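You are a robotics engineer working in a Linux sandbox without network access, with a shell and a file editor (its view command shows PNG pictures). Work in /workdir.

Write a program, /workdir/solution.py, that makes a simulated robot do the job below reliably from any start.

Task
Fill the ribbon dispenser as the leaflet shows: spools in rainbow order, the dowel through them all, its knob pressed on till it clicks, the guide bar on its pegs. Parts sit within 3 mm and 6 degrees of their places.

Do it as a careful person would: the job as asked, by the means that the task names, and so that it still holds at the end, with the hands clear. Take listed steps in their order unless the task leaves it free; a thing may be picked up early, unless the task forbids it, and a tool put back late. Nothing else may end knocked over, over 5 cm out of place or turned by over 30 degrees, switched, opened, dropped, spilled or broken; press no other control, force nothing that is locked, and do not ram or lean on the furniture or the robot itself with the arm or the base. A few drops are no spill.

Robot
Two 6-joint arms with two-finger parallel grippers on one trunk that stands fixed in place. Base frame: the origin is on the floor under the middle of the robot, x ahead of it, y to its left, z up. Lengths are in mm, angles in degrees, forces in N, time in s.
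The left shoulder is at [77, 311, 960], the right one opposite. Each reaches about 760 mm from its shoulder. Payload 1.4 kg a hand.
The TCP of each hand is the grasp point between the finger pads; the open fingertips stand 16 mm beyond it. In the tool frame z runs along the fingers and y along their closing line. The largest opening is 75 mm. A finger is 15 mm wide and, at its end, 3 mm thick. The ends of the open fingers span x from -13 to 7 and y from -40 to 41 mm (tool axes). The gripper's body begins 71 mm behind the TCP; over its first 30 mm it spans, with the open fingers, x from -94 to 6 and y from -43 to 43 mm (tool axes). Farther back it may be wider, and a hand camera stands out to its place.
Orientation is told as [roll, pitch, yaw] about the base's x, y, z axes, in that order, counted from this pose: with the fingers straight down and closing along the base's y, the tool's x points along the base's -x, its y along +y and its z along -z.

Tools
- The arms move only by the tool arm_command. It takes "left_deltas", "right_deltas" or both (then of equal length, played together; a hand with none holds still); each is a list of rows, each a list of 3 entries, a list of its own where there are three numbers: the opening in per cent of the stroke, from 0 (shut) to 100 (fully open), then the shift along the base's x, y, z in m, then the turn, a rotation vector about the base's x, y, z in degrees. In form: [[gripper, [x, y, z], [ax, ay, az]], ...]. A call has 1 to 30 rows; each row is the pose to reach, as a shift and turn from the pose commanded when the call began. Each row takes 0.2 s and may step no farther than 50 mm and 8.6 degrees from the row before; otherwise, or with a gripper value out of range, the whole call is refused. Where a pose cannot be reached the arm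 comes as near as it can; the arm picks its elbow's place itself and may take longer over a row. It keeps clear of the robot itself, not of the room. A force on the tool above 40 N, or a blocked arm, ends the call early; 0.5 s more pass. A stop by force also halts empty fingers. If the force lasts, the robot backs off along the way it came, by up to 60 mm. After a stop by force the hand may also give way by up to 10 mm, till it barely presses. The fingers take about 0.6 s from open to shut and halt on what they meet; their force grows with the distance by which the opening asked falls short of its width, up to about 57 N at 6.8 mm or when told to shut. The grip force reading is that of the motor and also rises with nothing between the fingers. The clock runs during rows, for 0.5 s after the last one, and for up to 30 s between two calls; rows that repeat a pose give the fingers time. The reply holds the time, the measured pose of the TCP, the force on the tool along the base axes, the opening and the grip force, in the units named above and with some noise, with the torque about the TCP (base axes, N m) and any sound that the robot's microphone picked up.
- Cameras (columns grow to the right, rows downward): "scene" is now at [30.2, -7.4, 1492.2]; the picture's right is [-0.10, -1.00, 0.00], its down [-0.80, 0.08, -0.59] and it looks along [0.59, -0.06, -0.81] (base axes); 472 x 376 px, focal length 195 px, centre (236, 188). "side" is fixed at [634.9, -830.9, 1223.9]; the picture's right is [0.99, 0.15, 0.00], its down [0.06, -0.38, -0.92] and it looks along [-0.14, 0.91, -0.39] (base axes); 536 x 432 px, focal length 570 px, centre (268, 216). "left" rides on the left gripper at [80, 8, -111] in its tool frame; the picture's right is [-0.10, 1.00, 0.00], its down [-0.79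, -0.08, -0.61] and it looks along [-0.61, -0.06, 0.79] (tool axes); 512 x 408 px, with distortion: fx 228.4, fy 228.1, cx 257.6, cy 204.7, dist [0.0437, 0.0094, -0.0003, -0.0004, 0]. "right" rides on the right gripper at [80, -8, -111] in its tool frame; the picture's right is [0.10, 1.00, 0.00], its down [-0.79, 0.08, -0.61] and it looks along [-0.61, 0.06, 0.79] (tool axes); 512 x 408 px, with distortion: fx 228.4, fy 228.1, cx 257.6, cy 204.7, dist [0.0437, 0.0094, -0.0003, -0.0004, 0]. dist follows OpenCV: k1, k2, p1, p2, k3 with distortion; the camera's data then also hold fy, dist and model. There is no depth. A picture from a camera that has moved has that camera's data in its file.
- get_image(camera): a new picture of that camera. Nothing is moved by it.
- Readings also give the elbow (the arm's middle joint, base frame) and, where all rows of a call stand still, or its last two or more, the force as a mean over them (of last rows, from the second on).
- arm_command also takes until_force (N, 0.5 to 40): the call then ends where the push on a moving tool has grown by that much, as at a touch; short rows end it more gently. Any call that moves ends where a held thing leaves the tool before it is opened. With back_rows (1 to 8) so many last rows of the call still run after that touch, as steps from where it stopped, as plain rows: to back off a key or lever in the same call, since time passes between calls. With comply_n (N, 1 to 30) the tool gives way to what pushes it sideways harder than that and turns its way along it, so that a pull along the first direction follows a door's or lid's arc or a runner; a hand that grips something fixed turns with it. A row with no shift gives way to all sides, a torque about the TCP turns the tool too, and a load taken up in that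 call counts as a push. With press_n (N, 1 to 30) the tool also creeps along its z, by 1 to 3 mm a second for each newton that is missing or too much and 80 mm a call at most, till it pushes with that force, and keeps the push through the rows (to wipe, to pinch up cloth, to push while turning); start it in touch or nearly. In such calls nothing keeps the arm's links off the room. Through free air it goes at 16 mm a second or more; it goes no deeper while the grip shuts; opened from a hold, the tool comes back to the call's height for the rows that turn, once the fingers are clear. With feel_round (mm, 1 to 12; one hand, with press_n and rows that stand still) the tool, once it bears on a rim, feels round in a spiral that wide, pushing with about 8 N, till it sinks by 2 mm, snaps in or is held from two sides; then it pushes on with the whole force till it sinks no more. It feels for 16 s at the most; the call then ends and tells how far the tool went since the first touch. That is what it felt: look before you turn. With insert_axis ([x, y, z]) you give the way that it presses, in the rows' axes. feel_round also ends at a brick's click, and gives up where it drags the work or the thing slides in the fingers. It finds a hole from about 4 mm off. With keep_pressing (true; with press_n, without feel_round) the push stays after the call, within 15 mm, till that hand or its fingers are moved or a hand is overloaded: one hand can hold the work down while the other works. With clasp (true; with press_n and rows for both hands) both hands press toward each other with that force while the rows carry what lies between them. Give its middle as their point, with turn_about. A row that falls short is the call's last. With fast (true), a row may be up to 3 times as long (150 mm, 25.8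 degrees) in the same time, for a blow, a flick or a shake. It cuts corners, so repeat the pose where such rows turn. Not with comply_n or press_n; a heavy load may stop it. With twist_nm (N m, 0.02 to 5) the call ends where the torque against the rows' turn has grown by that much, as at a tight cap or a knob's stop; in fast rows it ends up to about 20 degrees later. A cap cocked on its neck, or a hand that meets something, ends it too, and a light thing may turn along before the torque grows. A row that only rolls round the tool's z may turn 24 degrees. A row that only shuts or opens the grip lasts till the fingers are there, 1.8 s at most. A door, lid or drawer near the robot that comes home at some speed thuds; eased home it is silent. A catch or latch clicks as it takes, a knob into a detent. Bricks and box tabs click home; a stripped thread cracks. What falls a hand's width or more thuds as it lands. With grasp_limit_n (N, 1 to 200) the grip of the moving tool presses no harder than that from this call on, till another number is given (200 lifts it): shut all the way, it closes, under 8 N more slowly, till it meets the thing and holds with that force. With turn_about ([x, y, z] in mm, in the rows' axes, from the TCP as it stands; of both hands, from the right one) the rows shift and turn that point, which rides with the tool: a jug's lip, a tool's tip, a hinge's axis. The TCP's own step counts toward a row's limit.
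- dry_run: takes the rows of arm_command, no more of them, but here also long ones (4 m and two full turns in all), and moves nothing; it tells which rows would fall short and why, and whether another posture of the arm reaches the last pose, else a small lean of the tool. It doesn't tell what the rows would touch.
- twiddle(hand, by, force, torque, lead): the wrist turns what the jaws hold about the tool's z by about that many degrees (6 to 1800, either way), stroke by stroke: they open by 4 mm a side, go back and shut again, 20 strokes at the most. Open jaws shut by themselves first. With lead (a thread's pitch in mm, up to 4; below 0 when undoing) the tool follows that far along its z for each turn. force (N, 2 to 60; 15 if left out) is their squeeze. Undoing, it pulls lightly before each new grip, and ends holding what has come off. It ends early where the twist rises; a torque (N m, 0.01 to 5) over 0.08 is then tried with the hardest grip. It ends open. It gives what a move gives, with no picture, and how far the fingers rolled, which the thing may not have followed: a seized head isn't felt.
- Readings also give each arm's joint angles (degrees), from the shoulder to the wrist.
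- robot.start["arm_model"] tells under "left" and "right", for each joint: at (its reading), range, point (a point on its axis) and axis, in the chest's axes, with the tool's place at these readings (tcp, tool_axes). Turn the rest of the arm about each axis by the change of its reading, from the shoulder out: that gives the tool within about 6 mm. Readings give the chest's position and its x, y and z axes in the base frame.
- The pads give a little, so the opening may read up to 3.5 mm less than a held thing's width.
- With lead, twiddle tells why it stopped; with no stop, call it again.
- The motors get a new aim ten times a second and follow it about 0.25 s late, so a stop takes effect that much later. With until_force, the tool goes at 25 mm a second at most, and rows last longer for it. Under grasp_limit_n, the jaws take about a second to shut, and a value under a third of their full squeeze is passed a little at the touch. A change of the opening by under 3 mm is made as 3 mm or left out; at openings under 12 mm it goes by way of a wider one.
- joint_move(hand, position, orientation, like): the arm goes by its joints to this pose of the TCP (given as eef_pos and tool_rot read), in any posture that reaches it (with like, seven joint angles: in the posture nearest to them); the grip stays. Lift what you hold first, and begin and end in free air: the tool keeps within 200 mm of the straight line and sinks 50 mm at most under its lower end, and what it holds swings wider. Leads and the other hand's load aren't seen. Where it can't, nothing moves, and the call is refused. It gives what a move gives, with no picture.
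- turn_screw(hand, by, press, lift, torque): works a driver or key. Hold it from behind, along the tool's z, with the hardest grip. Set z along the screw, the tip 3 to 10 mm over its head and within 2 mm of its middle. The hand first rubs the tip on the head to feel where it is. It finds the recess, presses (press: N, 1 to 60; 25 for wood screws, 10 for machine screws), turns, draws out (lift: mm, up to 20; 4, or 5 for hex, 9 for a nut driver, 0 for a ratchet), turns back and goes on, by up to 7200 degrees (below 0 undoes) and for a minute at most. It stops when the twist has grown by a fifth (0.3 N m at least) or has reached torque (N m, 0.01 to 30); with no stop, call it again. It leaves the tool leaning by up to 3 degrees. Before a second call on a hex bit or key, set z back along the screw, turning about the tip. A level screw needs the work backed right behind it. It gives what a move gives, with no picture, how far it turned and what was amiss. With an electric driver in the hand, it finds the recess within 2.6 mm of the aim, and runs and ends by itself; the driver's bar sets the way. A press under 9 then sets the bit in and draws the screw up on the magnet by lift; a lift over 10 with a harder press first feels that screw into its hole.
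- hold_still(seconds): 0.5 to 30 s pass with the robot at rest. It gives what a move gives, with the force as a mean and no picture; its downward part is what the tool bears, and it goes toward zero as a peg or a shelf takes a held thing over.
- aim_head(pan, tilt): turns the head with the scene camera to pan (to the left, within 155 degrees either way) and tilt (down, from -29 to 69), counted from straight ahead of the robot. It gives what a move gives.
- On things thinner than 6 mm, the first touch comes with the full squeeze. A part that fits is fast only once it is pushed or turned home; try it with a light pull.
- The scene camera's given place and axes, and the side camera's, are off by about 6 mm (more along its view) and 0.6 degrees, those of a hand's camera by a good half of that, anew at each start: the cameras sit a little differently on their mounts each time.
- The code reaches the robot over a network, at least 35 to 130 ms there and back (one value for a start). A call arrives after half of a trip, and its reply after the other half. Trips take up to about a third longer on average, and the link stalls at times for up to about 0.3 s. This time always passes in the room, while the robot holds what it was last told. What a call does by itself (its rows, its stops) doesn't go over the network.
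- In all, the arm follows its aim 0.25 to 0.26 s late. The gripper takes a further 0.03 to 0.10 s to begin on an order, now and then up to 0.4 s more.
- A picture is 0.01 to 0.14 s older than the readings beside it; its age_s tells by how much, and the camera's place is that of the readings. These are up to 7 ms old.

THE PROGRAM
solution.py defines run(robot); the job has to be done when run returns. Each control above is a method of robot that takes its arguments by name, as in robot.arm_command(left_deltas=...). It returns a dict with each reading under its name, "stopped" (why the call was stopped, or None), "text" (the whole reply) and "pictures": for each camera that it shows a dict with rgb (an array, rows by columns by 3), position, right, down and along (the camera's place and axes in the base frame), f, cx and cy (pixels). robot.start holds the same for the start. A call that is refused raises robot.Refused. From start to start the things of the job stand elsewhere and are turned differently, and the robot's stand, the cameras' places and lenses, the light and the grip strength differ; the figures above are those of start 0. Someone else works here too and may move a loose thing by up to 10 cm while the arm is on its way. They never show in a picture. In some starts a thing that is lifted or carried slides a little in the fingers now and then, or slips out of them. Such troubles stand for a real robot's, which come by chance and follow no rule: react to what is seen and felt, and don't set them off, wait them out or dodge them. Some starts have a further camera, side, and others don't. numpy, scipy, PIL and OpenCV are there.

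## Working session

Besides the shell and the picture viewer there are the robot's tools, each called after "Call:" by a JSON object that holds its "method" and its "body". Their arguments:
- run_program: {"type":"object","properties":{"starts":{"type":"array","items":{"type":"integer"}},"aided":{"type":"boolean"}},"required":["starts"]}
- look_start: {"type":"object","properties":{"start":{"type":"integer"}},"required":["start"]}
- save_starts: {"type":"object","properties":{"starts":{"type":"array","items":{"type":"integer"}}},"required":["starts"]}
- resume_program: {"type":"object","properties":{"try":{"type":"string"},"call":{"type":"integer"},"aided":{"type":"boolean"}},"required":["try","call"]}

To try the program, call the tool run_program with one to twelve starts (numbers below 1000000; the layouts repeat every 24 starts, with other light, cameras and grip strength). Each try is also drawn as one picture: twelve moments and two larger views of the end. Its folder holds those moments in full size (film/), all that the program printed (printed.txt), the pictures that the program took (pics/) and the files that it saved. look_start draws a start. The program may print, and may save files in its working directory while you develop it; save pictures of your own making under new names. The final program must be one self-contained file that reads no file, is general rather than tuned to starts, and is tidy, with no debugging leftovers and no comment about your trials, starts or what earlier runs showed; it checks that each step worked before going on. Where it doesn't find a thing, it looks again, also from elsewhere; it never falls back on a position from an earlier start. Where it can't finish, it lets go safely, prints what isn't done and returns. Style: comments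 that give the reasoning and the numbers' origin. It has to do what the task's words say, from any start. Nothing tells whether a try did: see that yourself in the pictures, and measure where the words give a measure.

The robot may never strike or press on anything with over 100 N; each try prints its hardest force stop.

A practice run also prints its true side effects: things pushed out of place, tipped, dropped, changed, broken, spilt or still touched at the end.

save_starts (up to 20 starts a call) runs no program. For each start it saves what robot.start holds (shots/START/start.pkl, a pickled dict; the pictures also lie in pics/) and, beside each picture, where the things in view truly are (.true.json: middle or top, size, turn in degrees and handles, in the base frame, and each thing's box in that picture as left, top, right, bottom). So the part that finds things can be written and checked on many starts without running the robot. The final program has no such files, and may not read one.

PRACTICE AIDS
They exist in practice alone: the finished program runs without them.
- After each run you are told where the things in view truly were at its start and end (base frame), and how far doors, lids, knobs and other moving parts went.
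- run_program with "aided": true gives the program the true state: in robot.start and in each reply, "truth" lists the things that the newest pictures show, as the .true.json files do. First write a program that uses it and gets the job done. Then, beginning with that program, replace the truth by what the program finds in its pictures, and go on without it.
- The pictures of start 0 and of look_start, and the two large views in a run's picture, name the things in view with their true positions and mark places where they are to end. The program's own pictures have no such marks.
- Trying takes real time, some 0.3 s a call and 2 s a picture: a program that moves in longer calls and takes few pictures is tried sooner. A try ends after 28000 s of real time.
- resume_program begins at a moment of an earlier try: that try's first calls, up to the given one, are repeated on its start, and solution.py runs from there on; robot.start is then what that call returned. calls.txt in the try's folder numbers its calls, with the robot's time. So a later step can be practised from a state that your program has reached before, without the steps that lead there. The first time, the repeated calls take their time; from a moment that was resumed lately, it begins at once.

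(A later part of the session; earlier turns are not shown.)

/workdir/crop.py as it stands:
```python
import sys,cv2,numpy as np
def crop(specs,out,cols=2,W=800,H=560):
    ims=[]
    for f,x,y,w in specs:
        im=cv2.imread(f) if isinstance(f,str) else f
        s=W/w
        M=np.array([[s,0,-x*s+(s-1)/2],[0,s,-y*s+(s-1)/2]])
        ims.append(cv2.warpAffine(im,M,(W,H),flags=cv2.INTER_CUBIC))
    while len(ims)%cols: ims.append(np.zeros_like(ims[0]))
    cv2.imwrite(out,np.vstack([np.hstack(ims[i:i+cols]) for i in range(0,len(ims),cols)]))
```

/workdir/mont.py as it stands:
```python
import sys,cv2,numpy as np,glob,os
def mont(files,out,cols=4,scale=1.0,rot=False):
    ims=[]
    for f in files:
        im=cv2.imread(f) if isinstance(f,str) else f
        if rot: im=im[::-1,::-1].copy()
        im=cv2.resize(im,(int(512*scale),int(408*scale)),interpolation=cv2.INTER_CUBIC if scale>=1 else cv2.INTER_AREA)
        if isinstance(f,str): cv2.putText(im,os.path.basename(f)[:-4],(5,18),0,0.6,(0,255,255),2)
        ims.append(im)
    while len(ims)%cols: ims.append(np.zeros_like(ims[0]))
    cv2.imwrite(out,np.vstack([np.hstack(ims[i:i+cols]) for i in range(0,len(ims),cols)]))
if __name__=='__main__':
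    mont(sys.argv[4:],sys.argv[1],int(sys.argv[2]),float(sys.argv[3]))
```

```bash
cd /workdir && cat s/c_picture.py s/d_world.py
```

```text
# ------------------------------------------------------------------------------------- pictures

MAT_RGB = np.array([150.0, 136.0, 110.0])  # every picture is balanced so that the table's mat has this colour
DARK = 62  # on that scale the gripper stays below this brightness, and shaded parts above


def chroma(rgb):
    total = rgb.sum(-1) + 12
    red, green, blue = np.moveaxis(rgb, -1, 0)
    return np.stack([(red - blue) / total, (2 * green - red - blue) / total / 3 ** 0.5], -1)


def sample(image, uv):
    """The image between its pixels. The points are folded into rows, as remap takes no long ones."""
    flat = np.asarray(uv, np.float32).reshape(-1, 2)
    rows = np.vstack([flat, np.zeros((256 - len(flat) % 256, 2), np.float32)]).reshape(-1, 256, 2)
    values = cv2.remap(image, rows, None, cv2.INTER_LINEAR, borderMode=cv2.BORDER_REPLICATE)
    return values.reshape(-1, *image.shape[2:])[:len(flat)].reshape(*uv.shape[:-1], *image.shape[2:])


def steepest(profiles):
    """Where in each row of colours, sampled every half pixel, the change is, counted from its middle."""
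    way = unit(profiles[:, -3:].mean(1) - profiles[:, :3].mean(1))
    weight = np.maximum((np.diff(profiles, axis=1) * way[:, None]).sum(-1), 0) ** 2 * [0.3, 0.7, 1, 1, 1, 1, 0.7, 0.3]
    return (weight * (np.arange(8) - 3.5) / 2).sum(1) / (weight.sum(1) + 1e-9)


class Picture:
    """A hand camera's picture. Points and rays are in the camera's frame."""

    def __init__(self, hand, data):
        self.hand, self.raw = hand, data['rgb'].astype(np.float32)
        self.size = np.array(self.raw.shape[1::-1])
        # The given centre counts from the first pixel's corner, OpenCV from its middle.
        self.matrix = np.array([[data['f'], 0, data['cx'] - 0.5], [0, data.get('fy', data['f']), data['cy'] - 0.5], [0, 0, 1]])
        self.dist = np.array(data.get('dist', np.zeros(5)), float)
        self.balance(np.ones(3), np.zeros(self.raw.shape[:2], bool))

    def project(self, points):
        x, y = np.moveaxis(np.clip(points[..., :2] / np.maximum(points[..., 2:], 1), -3, 3), -1, 0)
        k1, k2, p1, p2, k3 = self.dist
        r2 = x * x + y * y
        grow = 1 + r2 * (k1 + r2 * (k2 + r2 * k3))
        bent = np.stack([x * grow + 2 * p1 * x * y + p2 * (r2 + 2 * x * x), y * grow + p1 * (r2 + 2 * y * y) + 2 * p2 * x * y], -1)
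        return bent * np.diag(self.matrix)[:2] + self.matrix[:2, 2]

    def rays(self, uv):
        xy = cv2.undistortPoints(np.array(uv, float).reshape(-1, 1, 2), self.matrix, self.dist).reshape(-1, 2)
        return unit(np.c_[xy, np.ones(len(xy))])

    def grid(self, pitch, low=(0, 0), high=(np.inf, np.inf)):
        spans = [np.arange(a, b, pitch) for a, b in zip(np.maximum(low, 0), np.minimum(high, self.size))]
        return np.stack(np.meshgrid(*spans), -1)

    def balance(self, gains, hidden):
        """Sets the colours, and marks as blind the gripper, its blurred edge and the black frame."""
        self.rgb = self.raw * gains.astype(np.float32)
        soft = cv2.GaussianBlur(self.rgb, (0, 0), 0.8)
        self.chroma, self.light = chroma(soft), soft.mean(-1)
        blind = hidden.astype(np.uint8)
        blind[:2] = blind[-2:] = blind[:, :2] = blind[:, -2:] = 1
        self.blind = cv2.dilate(blind, np.ones((5, 5))).astype(np.float32)

    def sees(self, points):
        return (sample(self.blind, self.project(points)) == 0) & (points[..., 2] > 40)

    def across(self, points, directions):
        """The pixels of edge points, and the unit vectors across the edges there."""
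        uv = self.project(points)
        along = unit(self.project(points + 0.1 * directions) - uv)
        return uv, np.c_[along[:, 1], -along[:, 0]]

    def profiles(self, uv, normal, reach):
        steps = np.arange(-reach - 2, reach + 2.01, 0.5)
        line, along = uv[:, None] + steps[:, None] * normal[:, None], normal[:, None, ::-1] * [1, -1]
        return steps[4:-4], np.mean([sample(self.rgb, line + aside * along) for aside in (-0.8, 0, 0.8)], 0)

    def best_edges(self, offsets, profiles, score, reach):
        """The best score in each row, with a liking for the near ones; and whether it is an edge at all."""
        best = (np.minimum(score, 1 + 0.1 * score) * np.exp(-0.5 * (offsets / (reach + 0.5)) ** 2)).argmax(1)
        rows = np.arange(len(best))
        found = (score[rows, best] > 0.25) & (best > 0) & (best < len(offsets) - 1)
        return offsets[best] + steepest(profiles[rows[:, None], best[:, None] + np.arange(9)]), found

    def paint_edges(self, uv, normal, before, after, reach):
        """How far along each normal the one paint gives way to the other.

        The search goes by chroma, so that shadows' edges don't count; only holes are told by darkness."""
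        offsets, rgb = self.profiles(uv, normal, reach)
        seen = np.concatenate([chroma(rgb), 0.12 * np.log(rgb.mean(-1, keepdims=True) + 10)], -1)
        change = np.c_[CHROMA[after] - CHROMA[before], 0.07 * (1.0 * (before == PAINT['hole']) - (after == PAINT['hole']))]
        size = norm(change)[:, None]
        score = ((seen[:, 6:-2] - seen[:, 2:-6]) * change[:, None]).sum(-1) / size ** 2
        for paint, near, far in ((before, seen[:, 1:-7], seen[:, :-8]), (after, seen[:, 7:-1], seen[:, 8:])):
            off = norm((near + far)[..., :2] / 2 - CHROMA[paint, None]) / (0.025 + 0.15 * norm(CHROMA[paint, None]) + 0.2 * size)
            score *= np.exp(-0.25 * off ** 2)
        return self.best_edges(offsets, rgb, score, reach)

    def finger_edges(self, uv, normal, reach):
        """How far along each normal the black of a finger ends."""
        offsets, rgb = self.profiles(uv, normal, reach)
        light = np.log(rgb.mean(-1) + 8)
        even = np.abs(light[:, 1:-7] - light[:, :1]) < 0.3
        return self.best_edges(offsets, rgb, 1.5 * (light[:, 6:-2] - light[:, 2:-6]) * even, reach)

    def misfit(self, uv, paint):
        """0 where a pixel has the paint, up to 1 where it has not, and a half where it can't tell."""
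        seen = sample(self.chroma, uv)
        off = np.minimum((norm(seen - CHROMA[paint]) / (0.045 + 0.25 * norm(CHROMA[paint] - CHROMA[0]))) ** 2, 1)
        off = np.where((sample(self.light, uv) < DARK) & (norm(seen) < 0.08), np.where(paint == PAINT['hole'], 0, 0.7), off)
        return np.where(sample(self.blind, uv) > 0, 0.5, off)

    def blobs(self, paint):
        """The middle pixel and the area of each patch of a paint."""
        off = norm(self.chroma - CHROMA[PAINT[paint]])
        mask = (off < 0.4 * norm(CHROMA[PAINT[paint]] - CHROMA[0]) + 0.005) & (self.blind == 0)
        mask &= self.light > (120 if paint == 'white' else 30)
        mask = cv2.morphologyEx(mask.astype(np.uint8), cv2.MORPH_OPEN, np.ones((2, 2)))
        mask = cv2.morphologyEx(mask, cv2.MORPH_CLOSE, np.ones((7, 7)))
        _, _, stats, middles = cv2.connectedComponentsWithStats(mask)
        return middles[1:], stats[1:, cv2.CC_STAT_AREA]


# ---------------------------------------------------------------------------------------- world

# The ways in which a part can lie: a turn from its own frame, its middle's height over the table,
# how unsure that height and its tilt are, and the headings worth trying.
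LIES = {'cradle': [((0, 0, 0), 0, 0.05, 0.02, range(0, 360, 30))],
        'spool': [((0, 0, 0), 33, 3, 1.5, range(0, 180, 30)), ((0, 90, 0), 11.1, 2, 3, [0])],
        'bar': [((0, 0, 0), 10, 0.2, 0.2, range(0, 180, 20)), ((90, 0, 0), 8, 0.5, 0.5, range(0, 360, 20))],
        'dowel': [((0, 0, 0), 19, 1.5, 0.5, range(0, 360, 15)), ((0, -2, 0), 11, 1.5, 1, range(0, 360, 15))],
        'knob': [((0, 90, 0), 10, 0.3, 0.5, [0]), ((0, -90, 0), 10, 0.3, 0.5, [0]), ((0, 0, 0), 11, 0.5, 1, range(0, 360, 45))]}
# The paint that gives a part away, and the least and most of it (mm2) that one view shows.
MARKS = {'cradle': ('white', 1200, 22000), 'bar': ('pink', 600, 7000), 'dowel': ('teal', 120, 900), 'knob': ('teal', 120, 900),
         **{colour: (colour, 250, 3500) for colour in RAINBOW}}
# An arm's errors, with the spread expected of each. The task gives 2 to 6 degrees for the whole arm
# and some 3 mm for a camera, more along its view. Sag is in degrees per N m; the slack of a joint
# follows its last direction ('slack') or its load ('hang'); 'drift' is what is left at one posture.
ARM_ERRORS = {'offset': [2.5] * 6, 'foot': [5, 5, 5, 0.7, 0.7, 0.01], 'sag': [0.01, 0.08, 0.3, 0.6, 1, 1],
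              'slack': [0.15, 0.05, 0.08, 0.08, 0.1, 0.1], 'hang': [0.01, 0.01, 0.05, 0.15, 0.15, 0.15],
              'mount': [2, 2, 5, 0.5, 0.5, 0.5], 'drift': [0.08] * 6}


def kind(name):
    return 'spool' if name in RAINBOW else name


def spread(mm, degrees):
    return np.diag(np.r_[np.broadcast_to(mm, 3), np.broadcast_to(degrees, 3)] ** 2.0)


class Sighting:
    """A part's pose in a camera's frame, the information that the picture holds on it (in the part's
    own axes), the share of its edges that were found, and how many were looked for."""

    def __init__(self, place, information, pull, share, count):
        self.place, self.information, self.pull, self.share, self.count = place, information, pull, share, count


class World:
    """A Kalman filter over both arms' errors and the poses of all parts."""

    def __init__(self, pictures, tools):
        blocks = [(hand, error) for hand in SIDE for error in ARM_ERRORS] + list(SHAPES)
        self.at = {block: slice(6 * i, 6 * i + 6) for i, block in enumerate(blocks)}
        self.x = np.zeros(6 * len(blocks))
        self.P = np.diag(np.r_[np.ravel(list(ARM_ERRORS.values()) * 2), np.zeros(6 * len(SHAPES))] ** 2)
        self.mount = {}
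        for hand in SIDE:
            data = pictures[hand]
            axes = Rotation.from_matrix(np.column_stack([data['right'], data['down'], data['along']])).as_matrix()
            self.mount[hand] = inv(tools[hand]) @ pose(axes, data['position'])
        self.q = {hand: joints_at(hand, tools[hand]) for hand in SIDE}
        self.way = {hand: np.zeros(6) for hand in SIDE}  # which way each joint last went, -1 to 1
        self.opening = {hand: STROKE for hand in SIDE}
        self.gains = {}
        self.parts = {}  # name: (what it rides on: 'table', 'cradle' or a hand, its pose there before corrections)
        self.beds = {}  # name: the pose of its holder or rest, once the part has left it
        self.bedded = set()
        self.grippers = {}
        self.random = np.random.default_rng(0)

    # Where things are.

    def joint_errors(self, hand, q, way, x):
        offset, sag, slack, hang, drift = (x[..., self.at[hand, name]] for name in ('offset', 'sag', 'slack', 'hang', 'drift'))
        loads = joint_loads(hand, q)
        return offset + sag * loads + slack * way + hang * np.tanh(loads / 0.05) + drift

    def foot(self, hand, x):
        return shift(FOOT[hand]) @ twist(x[..., self.at[hand, 'foot']]) @ shift(-FOOT[hand])

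    def tool(self, hand, x=None, q=None):
        """Where the tool truly is, now or at the readings q."""
        x, q = self.x if x is None else x, self.q[hand] if q is None else q
        return self.foot(hand, x) @ tool_at(hand, q + self.joint_errors(hand, q, self.way[hand], x))

    def readings_for(self, hand, T, way=0):
        """The joint readings at which the tool truly has the pose T."""
        q = true = joints_at(hand, inv(self.foot(hand, self.x)) @ T)
        for _ in range(2):
            q = true - self.joint_errors(hand, q, way, self.x)
        return q

    def lens(self, hand, x=None):
        """The camera's pose in the tool's frame."""
        return self.mount[hand] @ twist((self.x if x is None else x)[..., self.at[hand, 'mount']])

    def camera(self, hand, x=None):
        return self.tool(hand, x) @ self.lens(hand, x)

    def pose(self, name, x=None):
        if name == 'table':
            return np.eye(4)
        if name in SIDE:
            return self.tool(name, x)
        carrier, place = self.parts[name]
        return self.pose(carrier, x) @ place @ twist((self.x if x is None else x)[..., self.at[name]])

    def between(self, one, two):
        return inv(self.pose(one)) @ self.pose(two)

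    def carrier(self, name):
        return self.parts[name][0] if name in self.parts else None

    def load(self, hand):
        return next((name for name in self.parts if self.carrier(name) == hand), None)

    def gripper(self, hand):
        width = round(self.opening[hand])
        if width not in self.grippers:
            self.grippers[width] = gripper_shape(width)
        return self.grippers[width]

    def scene(self):
        scene = {name: (SHAPES[name], self.pose(name)) for name in self.parts}
        scene.update({name + ' bed': (BEDS[name], T) for name, T in self.beds.items()})
        scene.update({name + ' bed': (BEDS[name], self.pose(name)) for name in self.bedded})
        scene.update({hand: (self.gripper(hand), self.tool(hand)) for hand in SIDE}, platform=(PLATFORM, np.eye(4)))
        return scene

    # What happens to them.

    def put(self, name, carrier, T, covariance):
        """From now on the part rides on the carrier, and starts from the pose T (base frame)."""
        if name in self.bedded and carrier != 'table':
            self.beds[name] = self.pose(name)
        self.bedded.discard(name)
        at = self.at[name]
        self.x[at], self.P[at], self.P[:, at] = 0, 0, 0
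        self.parts[name] = (carrier, inv(self.pose(carrier)) @ T)
        self.add_doubt(name, covariance)

    def add_doubt(self, name, covariance):
        # A round part's turn about its own axis can't be seen and doesn't matter.
        free = np.array([1, 1, 1, name in ('cradle', 'bar'), 1, 1], float)
        self.P[self.at[name], self.at[name]] += covariance * np.outer(free, free)

    def nudge(self, name, mm, degrees):
        """The part may have moved by so much; on the table it can only slide and spin."""
        if self.carrier(name) == 'table':
            axes = np.kron(np.eye(2), self.pose(name)[:3, :3])
            self.add_doubt(name, axes.T @ spread([mm, mm, 0], [0, 0, degrees]) @ axes)
        else:
            self.add_doubt(name, spread(mm, degrees))

    def forget(self, name):
        del self.parts[name]
        self.bedded.discard(name)

    def arm_moved(self, hand, q, way):
        """What was learnt of the drift fades as the joints go on: half of it in some 10 degrees."""
        at, kept = self.at[hand, 'drift'], np.exp(-norm(q - self.q[hand]) / 30 - np.abs(way - self.way[hand]) / 8)
        self.x[at] *= kept
        self.P[at] *= kept[:, None]
        self.P[:, at] *= kept
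        self.P[at, at] += np.diag((1 - kept ** 2) * np.square(ARM_ERRORS['drift']))
        self.q[hand], self.way[hand] = q, way

    # Learning from a picture.

    def in_camera(self, hand, name):
        """A part's pose in the camera's frame, and how the state moves it along its own axes."""
        states = self.x + np.vstack([np.zeros_like(self.x), 1e-4 * np.eye(len(self.x))])
        places = inv(self.camera(hand, states)) @ self.pose(name, states)
< truncated lines 286-295 >
...):
            now, J = self.in_camera(hand, name)
            off = twist_of(inv(place) @ now) + J @ (before - self.x)
            gain = np.linalg.inv(np.eye(6) + information @ J @ self.P @ J.T)
            force = pull + information @ off
            change = self.P @ J.T @ gain @ force
            settled, self.x = np.abs(before - change - self.x).max() < 0.05, before - change
            if settled:
                break
        surprise = force @ np.linalg.solve(information + 1e-3 * np.eye(6), gain @ force)
        covariance = self.P - self.P @ J.T @ gain @ information @ J @ self.P
        after, self.x = self.x, before
        return after, (covariance + covariance.T) / 2, surprise

    def fit(self, picture, place, prior, points, targets, normals, width):
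        """Moves a pose, within its prior (mean, covariance), till its edge points lie on their targets."""
        mean, stiffness = prior[0], np.linalg.inv(prior[1] + 1e-6 * np.eye(6))
        for last in (False, False, False, True):
            offs = [((picture.project(apply(place, points + d)) - targets) * normals).sum(1) for d in (0, *0.01 * np.eye(3))]
            slope = (np.transpose(offs[1:]) - offs[0][:, None]) / 0.01
            rows = np.c_[slope, np.radians(np.cross(points, slope))]
            weight = 1 / (1 + (offs[0] / width) ** 2) / 0.4 ** 2  # an edge is found to 0.4 pixels
            information, pull = rows.T * weight @ rows, rows.T * weight @ offs[0]
            if last:
                return place, information, pull, offs[0]
            place = place @ twist(-np.linalg.solve(information + stiffness, pull + stiffness @ twist_of(inv(mean) @ place)))

    def scene_as_if(self, hand, name, place):
        """The camera's pose and the scene, with the state bent as little as puts the part at that place."""
        before = self.x
        self.x = self.learn(hand, name, Sighting(place, 1e4 * np.eye(6), np.zeros(6), 0, 0))[0]
        camera, scene = self.camera(hand), self.scene()
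        self.x = before
        scene[name] = (SHAPES[name], camera @ place)
        return camera, scene

    def probes(self, picture, name, camera, scene):
        """The part's edge points that the picture should show between two different paints."""
        place = inv(camera) @ scene[name][1]
        points, directions = SHAPES[name].outline(inv(place)[:3, 3])
        uv, normal = picture.across(apply(place, points), directions @ place[:3, :3].T)
        # Edges on the table are left out: the shadow there makes a part look larger.
        keep = np.flatnonzero(picture.sees(apply(place, points)) & (apply(scene[name][1], points)[:, 2] > TABLE_Z + 2))
        keep = keep[np.unique(np.c_[uv[keep] // 2, np.abs(normal[keep, 0]) > 0.7], axis=0, return_index=True)[1]]
        points, directions, uv, normal = points[keep], directions[keep], uv[keep], normal[keep]
        if not len(keep):
            return points, directions, keep, keep
        rays = picture.rays(np.vstack([uv + pixels * normal for pixels in (-1.6, -0.4, 0.4, 1.6)])) @ camera[:3, :3].T
        depth, paint, owner = (values.reshape(4, -1) for values in cast(camera[:3, 3], rays, scene))
        keep = (paint[0] == paint[1]) & (paint[2] == paint[3]) & (paint[1] != paint[2]) & (paint != PAINT['black']).all(0)
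        keep &= (depth[1:3].min(0) > norm(apply(place, points)) - 4) & (owner[1:3] == name).any(0)
        return points[keep], directions[keep], paint[0, keep], paint[3, keep]

    def sight(self, picture, name, place, prior):
        """Fits the part's edges, starting from a place that is right to a few pixels."""
        for reach in (4, 2):
            points, directions, before, after = self.probes(picture, name, *self.scene_as_if(picture.hand, name, place))
            if len(points) < 10:
                return Sighting(place, np.zeros((6, 6)), np.zeros(6), 0, len(points))
            for reach in (reach, reach - 0.5):
                uv, normal = picture.across(apply(place, points), directions @ place[:3, :3].T)
                offset, found = picture.paint_edges(uv, normal, before, after, reach)
                place, information, pull, offs = self.fit(picture, place, prior, points[found], (uv + offset[:, None] * normal)[found],
                                                          normal[found], reach / 3)
        return Sighting(place, information, pull, (np.abs(offs) < 0.9).sum() / len(points), len(points))

    def match_colours(self, picture, name, place, covariance, scene):
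        """Draws places from a prior, ever nearer to those where the part's colours and the mat around it
        fit the picture. Returns the best place and its misfit."""
        camera = scene[name][1] @ inv(place)
        box = picture.project(apply(place, SHAPES[name].corners))
        pitch = max(1.0, np.sqrt(np.prod(np.minimum(np.ptp(box, axis=0), 300) + 12) / 2500))
        uv = picture.grid(pitch, box.min(0) - 6, box.max(0) + 6)
        if uv.size < 50:
            return place, 1
        rays = picture.rays(uv)
        depth, paint, owner = cast(camera[:3, 3], rays @ camera[:3, :3].T, {key: scene[key] for key in scene if key not in SIDE})
        own = owner == name
        near = cv2.dilate(own.reshape(uv.shape[:2]).astype(np.uint8), np.ones((2 * int(5 / pitch) + 3,) * 2)).ravel() > 0
        if own.sum() < 10:
            return place, 1
        depth = np.where(own, depth, np.median(depth[own]))
        # Each paint gets its fair share of the points, however thin it is.
        groups = [own & (paint == p) for p in np.unique(paint[own])] + [near & ~own]
        picked = np.concatenate([self.random.choice(np.flatnonzero(group), int(np.clip(300 * group.sum() / near.sum(), 15, 70)))
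                                 for group in groups if group.sum() > 3])
        points, paint = apply(inv(place), rays[picked] * depth[picked, None]), paint[picked]
        root, best, width = np.linalg.cholesky(covariance + 1e-6 * np.eye(6)), np.zeros((1, 6)), 1.3
        for count in (400, 150, 150, 100):
            draws = np.vstack([best, best[self.random.integers(len(best), size=count)] + width * self.random.normal(size=(count, 6))])
            misfit = picture.misfit(picture.project(apply(place @ twist(draws @ root.T), points)), paint).mean(1)
            order = np.argsort(misfit + 0.002 * norm(draws) ** 2)
            best, width = draws[order[:6]], width / 3
        return place @ twist(root @ best[0]), misfit[order[0]]

    def expected(self, hand, name):
        """The part's place in the camera's frame and its covariance, with room for a nudge."""
        place, J = self.in_camera(hand, name)
        return place, J @ self.P @ J.T + spread(0.5, 60 / np.ptp(SHAPES[name].corners, axis=0).max())

    def accept(self, hand, name, sighting):
        x, P, surprise = self.learn(hand, name, sighting)
        if surprise > 25:
            self.nudge(name, 3, 3)
            x, P, surprise = self.learn(hand, name, sighting)
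        self.x, self.P = x, P

    def follow(self, picture, name):
        """Looks for a part about where it should be."""
        place, covariance = prior = self.expected(picture.hand, name)
        corners = SHAPES[name].corners
        if picture.sees(apply(place, corners)).sum() < 3 or norm(place[:3, 3]) > 750:
            return Sighting(place, None, None, 0, 0)
        draws = twist(self.random.multivariate_normal(np.zeros(6), covariance, 20))
        if np.median(norm(picture.project(apply(place @ draws, corners)) - picture.project(apply(place, corners)))) > 2.5:
            place = self.match_colours(picture, name, place, covariance, self.scene())[0]
        return self.sight(picture, name, place, prior)

    def discover(self, picture, name):
        """Looks for a part anywhere on the table: at each patch of its paint, lying in each possible way."""
        hand, (paint, least, most) = picture.hand, MARKS[name]
        camera, (middles, areas) = self.camera(hand), picture.blobs(paint)
        saved = self.x.copy(), self.P.copy(), dict(self.parts), set(self.bedded)
        others = {key: value for key, value in self.scene().items() if name not in (key.split()[0], self.carrier(key))}
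        guesses = []
        for middle, area in zip(middles, areas):
            sight = picture.rays(middle)[0]
            ray = camera[:3, :3] @ sight
            depth, seen, _ = cast(camera[:3, 3], ray[None], others)
            on_table = (TABLE_Z + 20 - camera[2, 3]) / min(ray[2], -1e-3)
            if on_table > 650 or seen[0] == PAINT[paint] or not least < area * (on_table / picture.matrix[0, 0]) ** 2 * sight[2] ** 3 < most:
                continue
            for lie, (rotation, height, mm, degrees, headings) in enumerate(LIES[kind(name)]):
                where = camera[:3, 3] + ray * (TABLE_Z + max(height, 10) - camera[2, 3]) / ray[2]
                aside = 25 if name in ('cradle', 'bar') else 6
                for heading in headings:
                    T = turn(heading * Z, [*where[:2], TABLE_Z + height]) @ turn(rotation)
                    axes = np.kron(np.eye(2), T[:3, :3])
                    doubt = axes.T @ spread([aside, aside, mm], [degrees, degrees, 0.5 * (headings[-1] - headings[len(headings) - 2])]) @ axes
                    scene = {name: (SHAPES[name], T)}
                    if lie == 0 and name in BEDS and name not in self.beds:
                        scene['bed'] = (BEDS[name], T)
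                    place, misfit = self.match_colours(picture, name, inv(camera) @ T, doubt, {**others, **scene})
                    guesses.append((misfit + 0.02 * lie, camera @ place, T, doubt, 'bed' in scene))
        best, score = None, 0.6
        for misfit, found, T, doubt, bedded in sorted(guesses, key=lambda guess: guess[0])[:3]:
            if misfit < 0.42:
                self.put(name, 'table', T, doubt + np.diag(np.diag(doubt) > 9) * 400)
                self.bedded |= {name} if bedded else set()
                sighting = self.sight(picture, name, inv(camera) @ found, self.expected(hand, name))
                if sighting.count >= 25 and sighting.share > 0.6 and sighting.share + 0.4 - misfit > score:
                    best, score = (sighting, self.x.copy(), self.P.copy(), dict(self.parts), set(self.bedded)), sighting.share + 0.4 - misfit
                self.x, self.P, self.parts, self.bedded = saved[0].copy(), saved[1].copy(), dict(saved[2]), set(saved[3])
        if best:
            sighting, self.x, self.P, self.parts, self.bedded = best
            return sighting
        return None

    def fit_fingers(self, picture):
        """The outline of the open fingers tells how the camera sits on the hand."""
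        a, b = FINGER_OUTLINE[:-1], FINGER_OUTLINE[1:]
        points = np.vstack([a + (b - a) * t for t in (0.2, 0.5, 0.8)]) + self.opening[picture.hand] / 2 * Y
        points, directions = np.vstack([points, points * [1, -1, 1]]), np.tile(unit(b - a), (3, 1))
        directions = np.vstack([directions, directions * [-1, 1, -1]])
        place, J = self.in_camera(picture.hand, picture.hand)
        prior = place, J @ self.P @ J.T + spread(0.3, 0.2)
        for reach in (10, 6, 3, 2):
            uv, normal = picture.across(apply(place, points), directions @ place[:3, :3].T)
            offset, found = picture.finger_edges(uv, normal, reach)
            place, information, pull, offs = self.fit(picture, place, prior, points[found], (uv + offset[:, None] * normal)[found],
                                                      normal[found], reach / 3)
        if (np.abs(offs) < 0.9).sum() > 0.75 * len(points):
            # The outline's own errors are the same in every picture, so each counts for little.
            self.x, self.P, _ = self.learn(picture.hand, picture.hand, Sighting(place, information / 4, pull / 4, 1, len(offs)))
            return True
        return False

    def develop(self, picture):
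        """Balances the picture's colours on the mat, and marks what the gripper hides."""
        hand, camera, uv = picture.hand, self.camera(picture.hand), picture.grid(3)
        rays = picture.rays(uv) @ camera[:3, :3].T
        depth, _, owner = cast(camera[:3, 3], rays, self.scene())
        gripper = (owner == hand).reshape(uv.shape[:2]).astype(np.uint8)
        rgb = sample(cv2.blur(picture.raw, (3, 3)), uv).reshape(-1, 3)
        if hand not in self.gains:  # at first only the gripper's black is known; it is a little warm
            black = np.median(rgb[cv2.erode(gripper, np.ones((7, 7))).ravel() > 0], 0)
            self.gains[hand] = np.array([1.03, 1, 0.96]) * black.mean() / black
        spots = camera[:3, 3] + rays * depth[:, None]
        known = np.array([self.pose(name)[:3, 3] for name in self.parts if self.carrier(name) == 'table']).reshape(-1, 3)
        on_mat = (owner == 'table') & (depth < 800) & (rgb.mean(1) > 1.5 * np.median(rgb[owner == hand]))
        near = on_mat & (norm(spots[:, None] - known) < 130).any(1)
        rgb = rgb[near if near.sum() > 100 else on_mat]
        seen, mat = chroma(rgb * self.gains[hand]), CHROMA[0]
        for width in (0.045, 0.03, 0.02, 0.02):
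            alike = norm(seen - mat) < width
            if alike.sum() < 50:
                break
            mat = np.median(seen[alike], 0)
        else:
            self.gains[hand] = MAT_RGB / np.median(rgb[alike], 0)
        # The model of the gripper is coarse: near it, whatever is black counts as gripper too.
        picture.balance(self.gains[hand], gripper[:1, :1].repeat(picture.size[1], 0).repeat(picture.size[0], 1))
        inner, outer = (cv2.resize(change(gripper, np.ones((size, size))), (3 * uv.shape[1], 3 * uv.shape[0]))[:picture.size[1], :picture.size[0]] > 0
                        for change, size in ((cv2.erode, 3), (cv2.dilate, 11)))
        picture.balance(self.gains[hand], inner | outer & (picture.light < DARK + 15) & (norm(picture.chroma) < 0.09))

    def study(self, picture, wanted=()):
        """Learns all that a picture shows. Returns the names of the parts that it was sure of."""
        hand, seen, missed = picture.hand, set(), []
        if self.opening[hand] > STROKE - 1:
            self.fit_fingers(picture)
        self.develop(picture)
        for name in [name for name in SHAPES if name in self.parts]:
            self.nudge(name, 0.05, 0.03)
            sighting = self.follow(picture, name)
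            if sighting.count >= 15 and sighting.share > 0.5:
                self.accept(hand, name, sighting)
                seen.add(name)
            elif sighting.count >= 25 and self.carrier(name) == 'table':
                missed.append(name)
        for name in SHAPES:
            if name not in seen and (name in missed or name in wanted or name not in self.parts):
                sighting = self.discover(picture, name)
                if sighting:
                    self.accept(hand, name, sighting)
                    seen.add(name)
        return seen
```

```bash
cd /workdir && cat core.py t.py dev.py; ls runs/* | head -60; ls shots/0 shots/0/pics; cat shots/0/pics/*scene*.true.json | head -c 3000
```

```text
import sys,pickle,json,time,glob
for f in sorted(glob.glob('/workdir/s/[a-y]_*.py')): exec(compile(open(f).read(),f,'exec'))
np.set_printoptions(precision=2,suppress=True,linewidth=190)
from mont import mont
from crop import crop
def Tof(r,h): return pose(Rotation.from_euler('xyz', r[h + '_tool_rot'], degrees=True).as_matrix(), r[h + '_eef_pos'])@FINGERS_DOWN
def draw(w,p,S=2,blind=True):
    im=np.clip(p.rgb,0,255).astype(np.uint8)[...,::-1].copy()
    if blind:
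        e=cv2.morphologyEx(p.blind,cv2.MORPH_GRADIENT,np.ones((2,2)))>0; im[e]=(255,0,255)
    im=cv2.resize(im,None,fx=S,fy=S,interpolation=cv2.INTER_CUBIC); cam=w.camera(p.hand); sc=w.scene()
    for n in w.parts:
        pts=w.probes(p,n,cam,sc)[0]
        if len(pts):
            for u in p.project(apply(inv(cam)@sc[n][1],pts)): cv2.circle(im,tuple(np.round((u*S+(S-1)/2)*8).astype(int)),7,(0,255,0),-1,cv2.LINE_AA,3)
    return im
NAMES={'dispenser cradle':'cradle','guide bar':'bar','end knob':'knob','spool dowel':'dowel',**{c+' satin spool':c for c in RAINBOW}}
def middle(w,n):
    return apply(w.pose(n),{'cradle':[0,0,33.5],'dowel':[-98,0,0]}.get(n,[0,0,0]))
from core import *
ims=[]
for s in range(int(sys.argv[1]),int(sys.argv[2])):
    r=pickle.load(open(f'shots/{s}/start.pkl','rb'))
    tr={}
    for f in glob.glob(f'shots/{s}/pics/*.true.json'):
        for t in json.load(open(f))['things']:
            if t['name'] in NAMES: tr[NAMES[t['name']]]=np.array(t['centre'])
    for h in SIDE:
        w=World(r['pictures'],{h:Tof(r,h) for h in SIDE}); p=Picture(h,r['pictures'][h]); t0=time.time()
        seen=w.study(p)
        print(s,h,'%.1fs'%(time.time()-t0),w.x[w.at[h,'mount']],w.gains[h],{n:int(norm(middle(w,n)-tr.get(n,0))) for n in seen})
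        ims.append(draw(w,p))
mont(ims[:12],'pics/g.png',3,1.2)
import sys,pickle,json
exec(open('/workdir/src/kin.py').read()); exec(open('/workdir/src/geo.py').read())
np.set_printoptions(precision=2,suppress=True,linewidth=170)
from crop import crop
def Tof(r,h): return pose(Rotation.from_euler('xyz', r[h + '_tool_rot'], degrees=True).as_matrix() @ DOWN, r[h + '_eef_pos'])
def load(run):
    log=pickle.load(open(f'runs/{run}/log.pkl','rb')); out=[]; last=None
    for n,kw,r in log:
        if 'left_eef_pos' in r: last=r
        if n=='get_image':
            c=kw['camera']; p=Picture(r['pictures'][c]); p.cam=c; p.r=last; p.truth=r.get('truth'); out.append(p)
    return out
runs/003_start2:
pics

runs/004_start0:
calls.txt
film
film.png
log.pkl
pics
printed.txt
solution.py

runs/005_start0:
calls.txt
film
film.png
log.pkl
pics
printed.txt
solution.py

runs/006_start0:
calls.txt
film
film.png
log.pkl
pics
printed.txt
solution.py

runs/007_start0:
calls.txt
film
film.png
log.pkl
pics
printed.txt
solution.py

runs/008_start0:
calls.txt
film
film.png
log.pkl
pics
printed.txt
solution.py
shots/0:
pics
start.pkl

shots/0/pics:
000_left.json
000_left.png
000_left.true.json
000_right.json
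000_right.png
000_right.true.json
000_scene.json
000_scene.png
000_scene.true.json
000_side.json
000_side.png
000_side.true.json
{"time_s": 0.0, "things": [{"name": "dispenser cradle", "centre": [554.0, 48.0, 773.0], "size": [184.0, 90.0, 67.0], "yaw": -107.0, "tilt": 0, "foot_top_z": [740.0, 807.0], "box": [192, 177, 235, 203]}, {"name": "red satin spool", "centre": [529.0, -202.0, 774.0], "size": [54.0, 54.0, 22.0], "yaw": -166.0, "tilt": 90, "foot_top_z": [747.0, 801.0], "box": [264, 182, 274, 195]}, {"name": "orange satin spool", "centre": [478.0, 309.0, 774.0], "size": [54.0, 54.0, 22.0], "yaw": -180.0, "tilt": 90, "foot_top_z": [747.0, 801.0], "box": [147, 201, 157, 214]}, {"name": "yellow satin spool", "centre": [478.0, 201.0, 774.0], "size": [54.0, 54.0, 22.0], "yaw": 0.0, "tilt": 90, "foot_top_z": [747.0, 801.0], "box": [174, 199, 182, 212]}, {"name": "green satin spool", "centre": [516.0, -150.0, 774.0], "size": [54.0, 54.0, 22.0], "yaw": 13.0, "tilt": 90, "foot_top_z": [747.0, 801.0], "box": [253, 185, 263, 198]}, {"name": "blue satin spool", "centre": [478.0, 255.0, 774.0], "size": [54.0, 54.0, 22.0], "yaw": 180.0, "tilt": 90, "foot_top_z": [747.0, 801.0], "box": [160, 200, 170, 213]}, {"name": "purple satin spool", "centre": [541.0, -255.0, 774.0], "size": [54.0, 54.0, 22.0], "yaw": 13.0, "tilt": 90, "foot_top_z": [747.0, 801.0], "box": [275, 179, 285, 192]}, {"name": "spool dowel", "centre": [710.0, -91.0, 759.0], "size": [22.0, 22.0, 216.0], "yaw": -68.0, "tilt": 90, "foot_top_z": [748.0, 770.0], "box": [219, 161, 261, 165]}, {"name": "guide bar", "centre": [456.0, 40.0, 750.0], "size": [184.0, 16.0, 20.0], "yaw": -76.0, "tilt": 0, "foot_top_z": [740.0, 760.0], "box": [195, 201, 237, 219]}, {"name": "end knob", "centre": [599.0, 302.0, 750.0], "size": [22.0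, 22.0, 20.0], "yaw": 172.0, "tilt": 0, "foot_top_z": [740.0, 760.0]}, {"name": "grooved post", "centre": [577.0, -548.0, 814.0], "size": [18.0, 18.0, 136.0], "yaw": -79.0, "tilt": 0, "foot_top_z": [746.0, 882.0], "box": [335, 157, 352, 178]}, {"name": "spool holder", "centre": [478.0, 255.0, 749.0], "size": [156.0, 52.0, 17.0], "yaw": -90.0, "tilt": 0, "foot_top_z": [740.0, 757.0], "box": [147, 203, 186, 217]}, {"name": "grooved post", "centre": [629.0, -538.0, 814.0], "size": [18.0, 18.0, 136.0], "yaw": -79.0, "tilt": 0, "foot_top_z": [746.0, 882.0], "box": [329, 149, 345, 170]}, {"name": "spool holder", "centre": [529.0, -202.0, 749.0], "size": [156.0, 52.0, 17.0], "yaw": -77.0, "tilt": 0, "foot_top_z": [740.0, 757.0], "box": [250, 185, 286, 202]}, {"name": "grooved post", "centre": [680.0, -528.0, 814.0], "size": [18.0, 18.0, 136.0], "yaw": -79.0, "tilt": 0, "foot_top_z": [746.0, 882.0], "box": [323, 142, 338, 163]}, {"name": "post stand", "centre": [654.0, -533.0, 751.0], "size": [200.0, 52.0, 22.0], "yaw": 11.0, "tilt": 0, "foot_top_z": [740.0, 762.0], "box": [313, 152, 345, 184]}]}
```

```bash
cd /workdir && sed -n 168,186p s/d_world.py | cut -c1-220; grep -n "def learn" -A8 s/d_world.py; cat mont.py crop.py; cat solution.py
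```

```text
        # However many edges agree, the model and the lens are only good to this much.
        far, size = norm(place[:3, 3]), np.ptp(SHAPES[name].corners, axis=0).max() if name in SHAPES else 75
        capped = np.linalg.inv(np.eye(6) + sighting.information @ spread(0.1 + 0.0005 * far, (5 + 0.03 * far) / size))
        information, pull = capped @ sighting.information, capped @ sighting.pull
        for _ in range(4):
            now, J = self.in_camera(hand, name)
            off = twist_of(inv(place) @ now) + J @ (before - self.x)
            gain = np.linalg.inv(np.eye(6) + information @ J @ self.P @ J.T)
            force = pull + information @ off
            change = self.P @ J.T @ gain @ force
            settled, self.x = np.abs(before - change - self.x).max() < 0.05, before - change
            if settled:
                break
        surprise = force @ np.linalg.solve(information + 1e-3 * np.eye(6), gain @ force)
        covariance = self.P - self.P @ J.T @ gain @ information @ J @ self.P
        after, self.x = self.x, before
        return after, (covariance + covariance.T) / 2, surprise

    def fit(self, picture, place, prior, points, targets, normals, width):
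165:    def learn(self, hand, name, sighting):
166-        """The iterated Kalman update. Returns the new state and covariance, and the surprise (chi square)."""
167-        before, place = self.x, sighting.place
168-        # However many edges agree, the model and the lens are only good to this much.
169-        far, size = norm(place[:3, 3]), np.ptp(SHAPES[name].corners, axis=0).max() if name in SHAPES else 75
170-        capped = np.linalg.inv(np.eye(6) + sighting.information @ spread(0.1 + 0.0005 * far, (5 + 0.03 * far) / size))
171-        information, pull = capped @ sighting.information, capped @ sighting.pull
172-        for _ in range(4):
173-            now, J = self.in_camera(hand, name)
import sys,cv2,numpy as np,glob,os
def mont(files,out,cols=4,scale=1.0,rot=False):
    ims=[]
    for f in files:
        im=cv2.imread(f) if isinstance(f,str) else f
        if rot: im=im[::-1,::-1].copy()
        im=cv2.resize(im,(int(512*scale),int(408*scale)),interpolation=cv2.INTER_CUBIC if scale>=1 else cv2.INTER_AREA)
        if isinstance(f,str): cv2.putText(im,os.path.basename(f)[:-4],(5,18),0,0.6,(0,255,255),2)
        ims.append(im)
    while len(ims)%cols: ims.append(np.zeros_like(ims[0]))
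    cv2.imwrite(out,np.vstack([np.hstack(ims[i:i+cols]) for i in range(0,len(ims),cols)]))
if __name__=='__main__':
    mont(sys.argv[4:],sys.argv[1],int(sys.argv[2]),float(sys.argv[3]))
import sys,cv2,numpy as np
def crop(specs,out,cols=2,W=800,H=560):
    ims=[]
    for f,x,y,w in specs:
        im=cv2.imread(f) if isinstance(f,str) else f
        s=W/w
        M=np.array([[s,0,-x*s+(s-1)/2],[0,s,-y*s+(s-1)/2]])
        ims.append(cv2.warpAffine(im,M,(W,H),flags=cv2.INTER_CUBIC))
    while len(ims)%cols: ims.append(np.zeros_like(ims[0]))
    cv2.imwrite(out,np.vstack([np.hstack(ims[i:i+cols]) for i in range(0,len(ims),cols)]))
import cv2
import numpy as np
from scipy.spatial.transform import Rotation

DOWN = np.diag([-1.0, 1.0, -1.0])
SIDE = {'left': 1.0, 'right': -1.0}
def unit(v):
    v = np.asarray(v, float)
    return v / (np.linalg.norm(v, axis=-1, keepdims=True) + 1e-12)
def turn(vec):
    return cv2.Rodrigues(np.radians(np.asarray(vec, float)))[0]
def turn_of(R):
    return Rotation.from_matrix(R).as_rotvec(degrees=True)
def pose(R=None, p=(0, 0, 0)):
    T = np.eye(4)
    if R is not None: T[:3, :3] = R
    T[:3, 3] = p
    return T
def inv(T):
    return pose(T[:3, :3].T, -T[:3, :3].T @ T[:3, 3])
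def apply(T, pts):
    return np.asarray(pts, float) @ T[:3, :3].T + T[:3, 3]
LO = np.array([-148, -88, 16, -88, 2, -118.])
HI = np.array([173, 118, 175, 88, 178, 118.])
def chain(hand):
    s = SIDE[hand]
    P = np.array([[60, 300 * s, 960], [80, 300 * s, 960], [80, 300 * s, 1224], [20, 300 * s, 1469], [20, 300 * s, 1543], [20, 300 * s, 1543.]])
    A = np.array([[0, 0, -s], [0, 1, 0], [0, 1, 0], [0, 1, 0], [-s, 0, 0], [0, 1, 0.]])
    M = pose(np.array([[1, 0, 0], [0, 0, -s], [0, s, 0.]]), [64, 133.7 * s, 1543])
    return P, A, M
def fk(hand, q, full=False):
    P, A, M = chain(hand)
    T = np.eye(4); pts = []; axs=[]
    for p, a, v in zip(P, A, q):
        pts.append(apply(T, p)); axs.append(T[:3,:3]@a)
        R = turn(a * v)
        T = T @ pose(R, p - R @ p)
    return (T @ M, np.array(pts), np.array(axs)) if full else T @ M
def ik(hand, T):
    s = SIDE[hand]
    x, z = T[:3, 0], T[:3, 2]
    w = T[:3, 3] - 166.3 * z - 44 * x - [60, 300 * s, 960]
    az = np.arctan2(w[1], w[0])
    out = np.array([np.cos(az), np.sin(az), 0]); n = np.array([-np.sin(az), np.cos(az), 0])
    pitch = np.arctan2(z @ out, z[2]) % (2 * np.pi)
    r, h = w @ out - 20 - 74 * np.sin(pitch), w[2] - 74 * np.cos(pitch)
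    l1, l2, bend = 264.0, np.hypot(245, 60), np.arctan2(60, 245)
    c = (r * r + h * h - l1 * l1 - l2 * l2) / (2 * l1 * l2)
    e = np.arccos(np.clip(c, -1, 1))
    q2 = np.arctan2(r, h) - np.arctan2(l2 * np.sin(e), l1 + l2 * np.cos(e))
    q6 = np.arccos(np.clip(-s * (z @ n), -1, 1))
    x0 = out * np.cos(pitch) - np.array([0, 0, 1.]) * np.sin(pitch)
    q7 = -s * np.arctan2(np.cross(x0, x) @ z, x0 @ x)
    q = np.degrees([-s * az, q2, e + bend, pitch - q2 - e - bend, q6, q7])
    if c > 1: q[2] -= (np.hypot(r, h) - l1 - l2)
    return q
def margin(hand, T):
    q = ik(hand, T)
    return min((q - LO).min(), (HI - q).min())
import pickle, time
class Rig:
    def __init__(s, robot):
        s.robot = robot; s.r = robot.start; s.log = [('start', {}, s.slim(robot.start))]; s.grip = {'left': 100, 'right': 100}
    def slim(s, r):
        return {k: v for k, v in r.items()}
    def call(s, name, **kw):
        r = getattr(s.robot, name)(**kw)
        s.log.append((name, kw, r))
        if 'left_eef_pos' in r: s.r = r
        return r
    def T(s, h):
        return pose(Rotation.from_euler('xyz', s.r[h + '_tool_rot'], degrees=True).as_matrix() @ DOWN, s.r[h + '_eef_pos'])
    def q(s, h): return ik(h, s.T(h))
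    def play(s, h, path, rest=1, **kw):
        ref = s.T(h)
        path = path + [path[-1]] * rest
        while path:
            part, path = path[:30], path[30:]
            rows = [[s.grip[h], ((T[:3, 3] - ref[:3, 3]) / 1000).tolist(), turn_of(T[:3, :3] @ ref[:3, :3].T).tolist()] for T in part]
            r = s.call('arm_command', **{h + '_deltas': rows}, **kw); ref = part[-1]
            if r['stopped']: print('STOP', r['stopped']); break
        return r
    def jgo(s, h, T, **kw):
        q0, q1 = s.q(h), ik(h, T)
        for n in range(1, 60):
            path = [fk(h, q0 + (q1 - q0) * (1 - np.cos(np.pi * i / n)) / 2) for i in range(n + 1)]
            if all(np.linalg.norm(a[:3, 3] - b[:3, 3]) < 45 and np.linalg.norm(turn_of(a[:3, :3] @ b[:3, :3].T)) < 8.2 for a, b in zip(path, path[1:])): break
        return s.play(h, path[1:], **kw)
    def lgo(s, h, T, step=30, **kw):
        A = s.T(h); d = T[:3, 3] - A[:3, 3]; w = turn_of(T[:3, :3] @ A[:3, :3].T)
        n = int(max(np.linalg.norm(d) / step, np.linalg.norm(w) / 7)) + 1
        return s.play(h, [pose(turn(w * i / n) @ A[:3, :3], A[:3, 3] + d * i / n) for i in range(1, n + 1)], **kw)
    def set_grip(s, h, g, **kw):
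        s.grip[h] = g
        return s.play(h, [s.T(h)], **kw)
    def pic(s, c): return s.call('get_image', camera=c)
    def save(s): pickle.dump(s.log, open('log.pkl', 'wb'))
HULL = np.array([[0, 41, 16], [0, -41, 16], [-94, 45, -71], [-94, -45, -71], [10, 60, -71], [10, -60, -71], [105, 30, -100], [105, -30, -100], [105, 30, -140], [105, -30, -140], [-94, 45, -166], [-94, -45, -166.]])
def aim(z, x):
    z = unit(z); x = unit(x - z * (np.asarray(x) @ z))
    return np.column_stack([x, np.cross(z, x), z])
def view(h, target, rng, dist=(150, 260), floor=835, tilt=60, xmax=720):
    for k in range(20000):
        az = rng.uniform(0, 2 * np.pi); el = np.radians(rng.uniform(0, tilt)); ro = rng.uniform(0, 2 * np.pi)
        R = aim([np.sin(el) * np.cos(az), np.sin(el) * np.sin(az), -np.cos(el)], np.array([np.cos(ro), np.sin(ro), 0]))
        d = rng.uniform(*dist)
        T = pose(R, target - R @ [80 - 0.25 * d, 0, d - 111])
        H = apply(T, HULL)
        if margin(h, T) > 5 and H[:, 2].min() > floor and H[:, 0].max() < xmax and ik(h,T)[2] > 25: return T
def tour(h, Ts, q):
    Ts = list(Ts); out = []
    while Ts:
        i = int(np.argmin([np.abs(ik(h, T) - q).max() for T in Ts])); out.append(Ts.pop(i)); q = ik(h, out[-1])
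    return out
def safe_go(g, h, T, floor=825):
    q0, q1 = g.q(h), ik(h, T)
    low = min(apply(fk(h, q0 + (q1 - q0) * t), HULL)[:, 2].min() for t in np.linspace(0, 1, 20))
    if low < floor:
        qm = (q0 + q1) / 2; qm[1] -= 15; g.jgo(h, fk(h, qm))
    g.jgo(h, T)
def run(robot):
    g = Rig(robot); rng = np.random.default_rng(1)
    np.set_printoptions(precision=2,suppress=True,linewidth=190)
    cmd={h:g.T(h) for h in SIDE}
    Q0={'left':np.array([-5,45,62,40,80,10.]),'right':np.array([15,25,85,45,100,-30.])}
    def play(paths,tag='',**kw):
        rows={h+'_deltas':[[100,((T[:3,3]-cmd[h][:3,3])/1000).tolist(),turn_of(T[:3,:3]@cmd[h][:3,:3].T).tolist()] for T in p] for h,p in paths.items()}
        r=g.call('arm_command',**rows,**kw)
        for h in paths: cmd[h]=paths[h][-1]
        r['tag']=tag; r['cmd']={h:ik(h,cmd[h]) for h in SIDE}
        return r
    for h in SIDE: print(fk(h,Q0[h])[:3,3])
    play({h:[fk(h,g.q(h)+(Q0[h]-g.q(h))*i/25) for i in range(1,26)] for h in SIDE})
    sg=np.array([1,1,-1,1,1,1.])
    def go(seq,tag): return play({h:[fk(h,Q0[h]+sg*a) for a in seq] for h in SIDE},tag)
    go([1,2,3,3],'pre'); go([2,1,0,0],'pre')
    a=0
    for i in range(22): a-=0.07; go([a],'stair')
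    for i in range(36): a+=0.07; go([a],'stair')
    for s in (0.2,0.4,0.8):
        for d in (-1,1):
            for i in range(8 if s<0.5 else 5): a+=d*s; go([a,a],'step%g'%s)
    for s in (0.1,0.3,1.0):
        for d in (1,-1):
            for k in range(3):
                go(list(np.linspace(a,-2.5*d,4))+[-2.5*d],'pre'); n=int(round(2.5/s)); a=0
                go(list(np.linspace(-2.5*d,0,n+1)[1:])+[0,0],'ramp%g'%s)
    for d in (1,-1):
        for amp in np.arange(0.2,1.5,0.1): go([d*amp,0,0],'pulse%.1f'%(d*amp))
    # push the cradle's left plate along its axis with shut fingers
    g.jgo('right',pose(DOWN,[300,-400,960]))
    g.grip['left']=0
    ax=np.array([np.cos(np.radians(-106.6)),np.sin(np.radians(-106.6)),0]); ay=np.cross([0,0,1],ax)
    R=aim(unit(ax*0.4+ay*0.6+[0,0,-1]),-ax)
    p=np.array([554,48,740])+ay*11
    for T in (pose(R,p-ax*135+[0,0,120]),pose(R,p-ax*135+[0,0,55]),pose(R,p-ax*50+[0,0,55])): print(margin('left',T),ik('left',T))
    g.jgo('left',pose(R,p-ax*135+[0,0,130])); print(g.q('left')); g.pic('left')
    g.lgo('left',pose(R,p-ax*135+[0,0,55]),step=15); g.pic('left'); g.pic('side')
    for k in range(10):
        r=g.call('arm_command',left_deltas=[[0,(ax*0.008*(i+1)/2).tolist(),[0,0,0]] for i in range(2)]+[[0,(ax*0.008).tolist(),[0,0,0]]]*2)
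        print((g.T('left')[:3,3]-p)@ax,r['left_eef_pos'],r['left_wrist_force'],r['stopped'])
        if np.linalg.norm(r['left_wrist_force'])>15: break
    g.pic('left'); g.pic('side')
    T=g.T('left'); g.lgo('left',pose(R,T[:3,3]-ax*30+[0,0,80])); g.pic('side')
    g.save()
```

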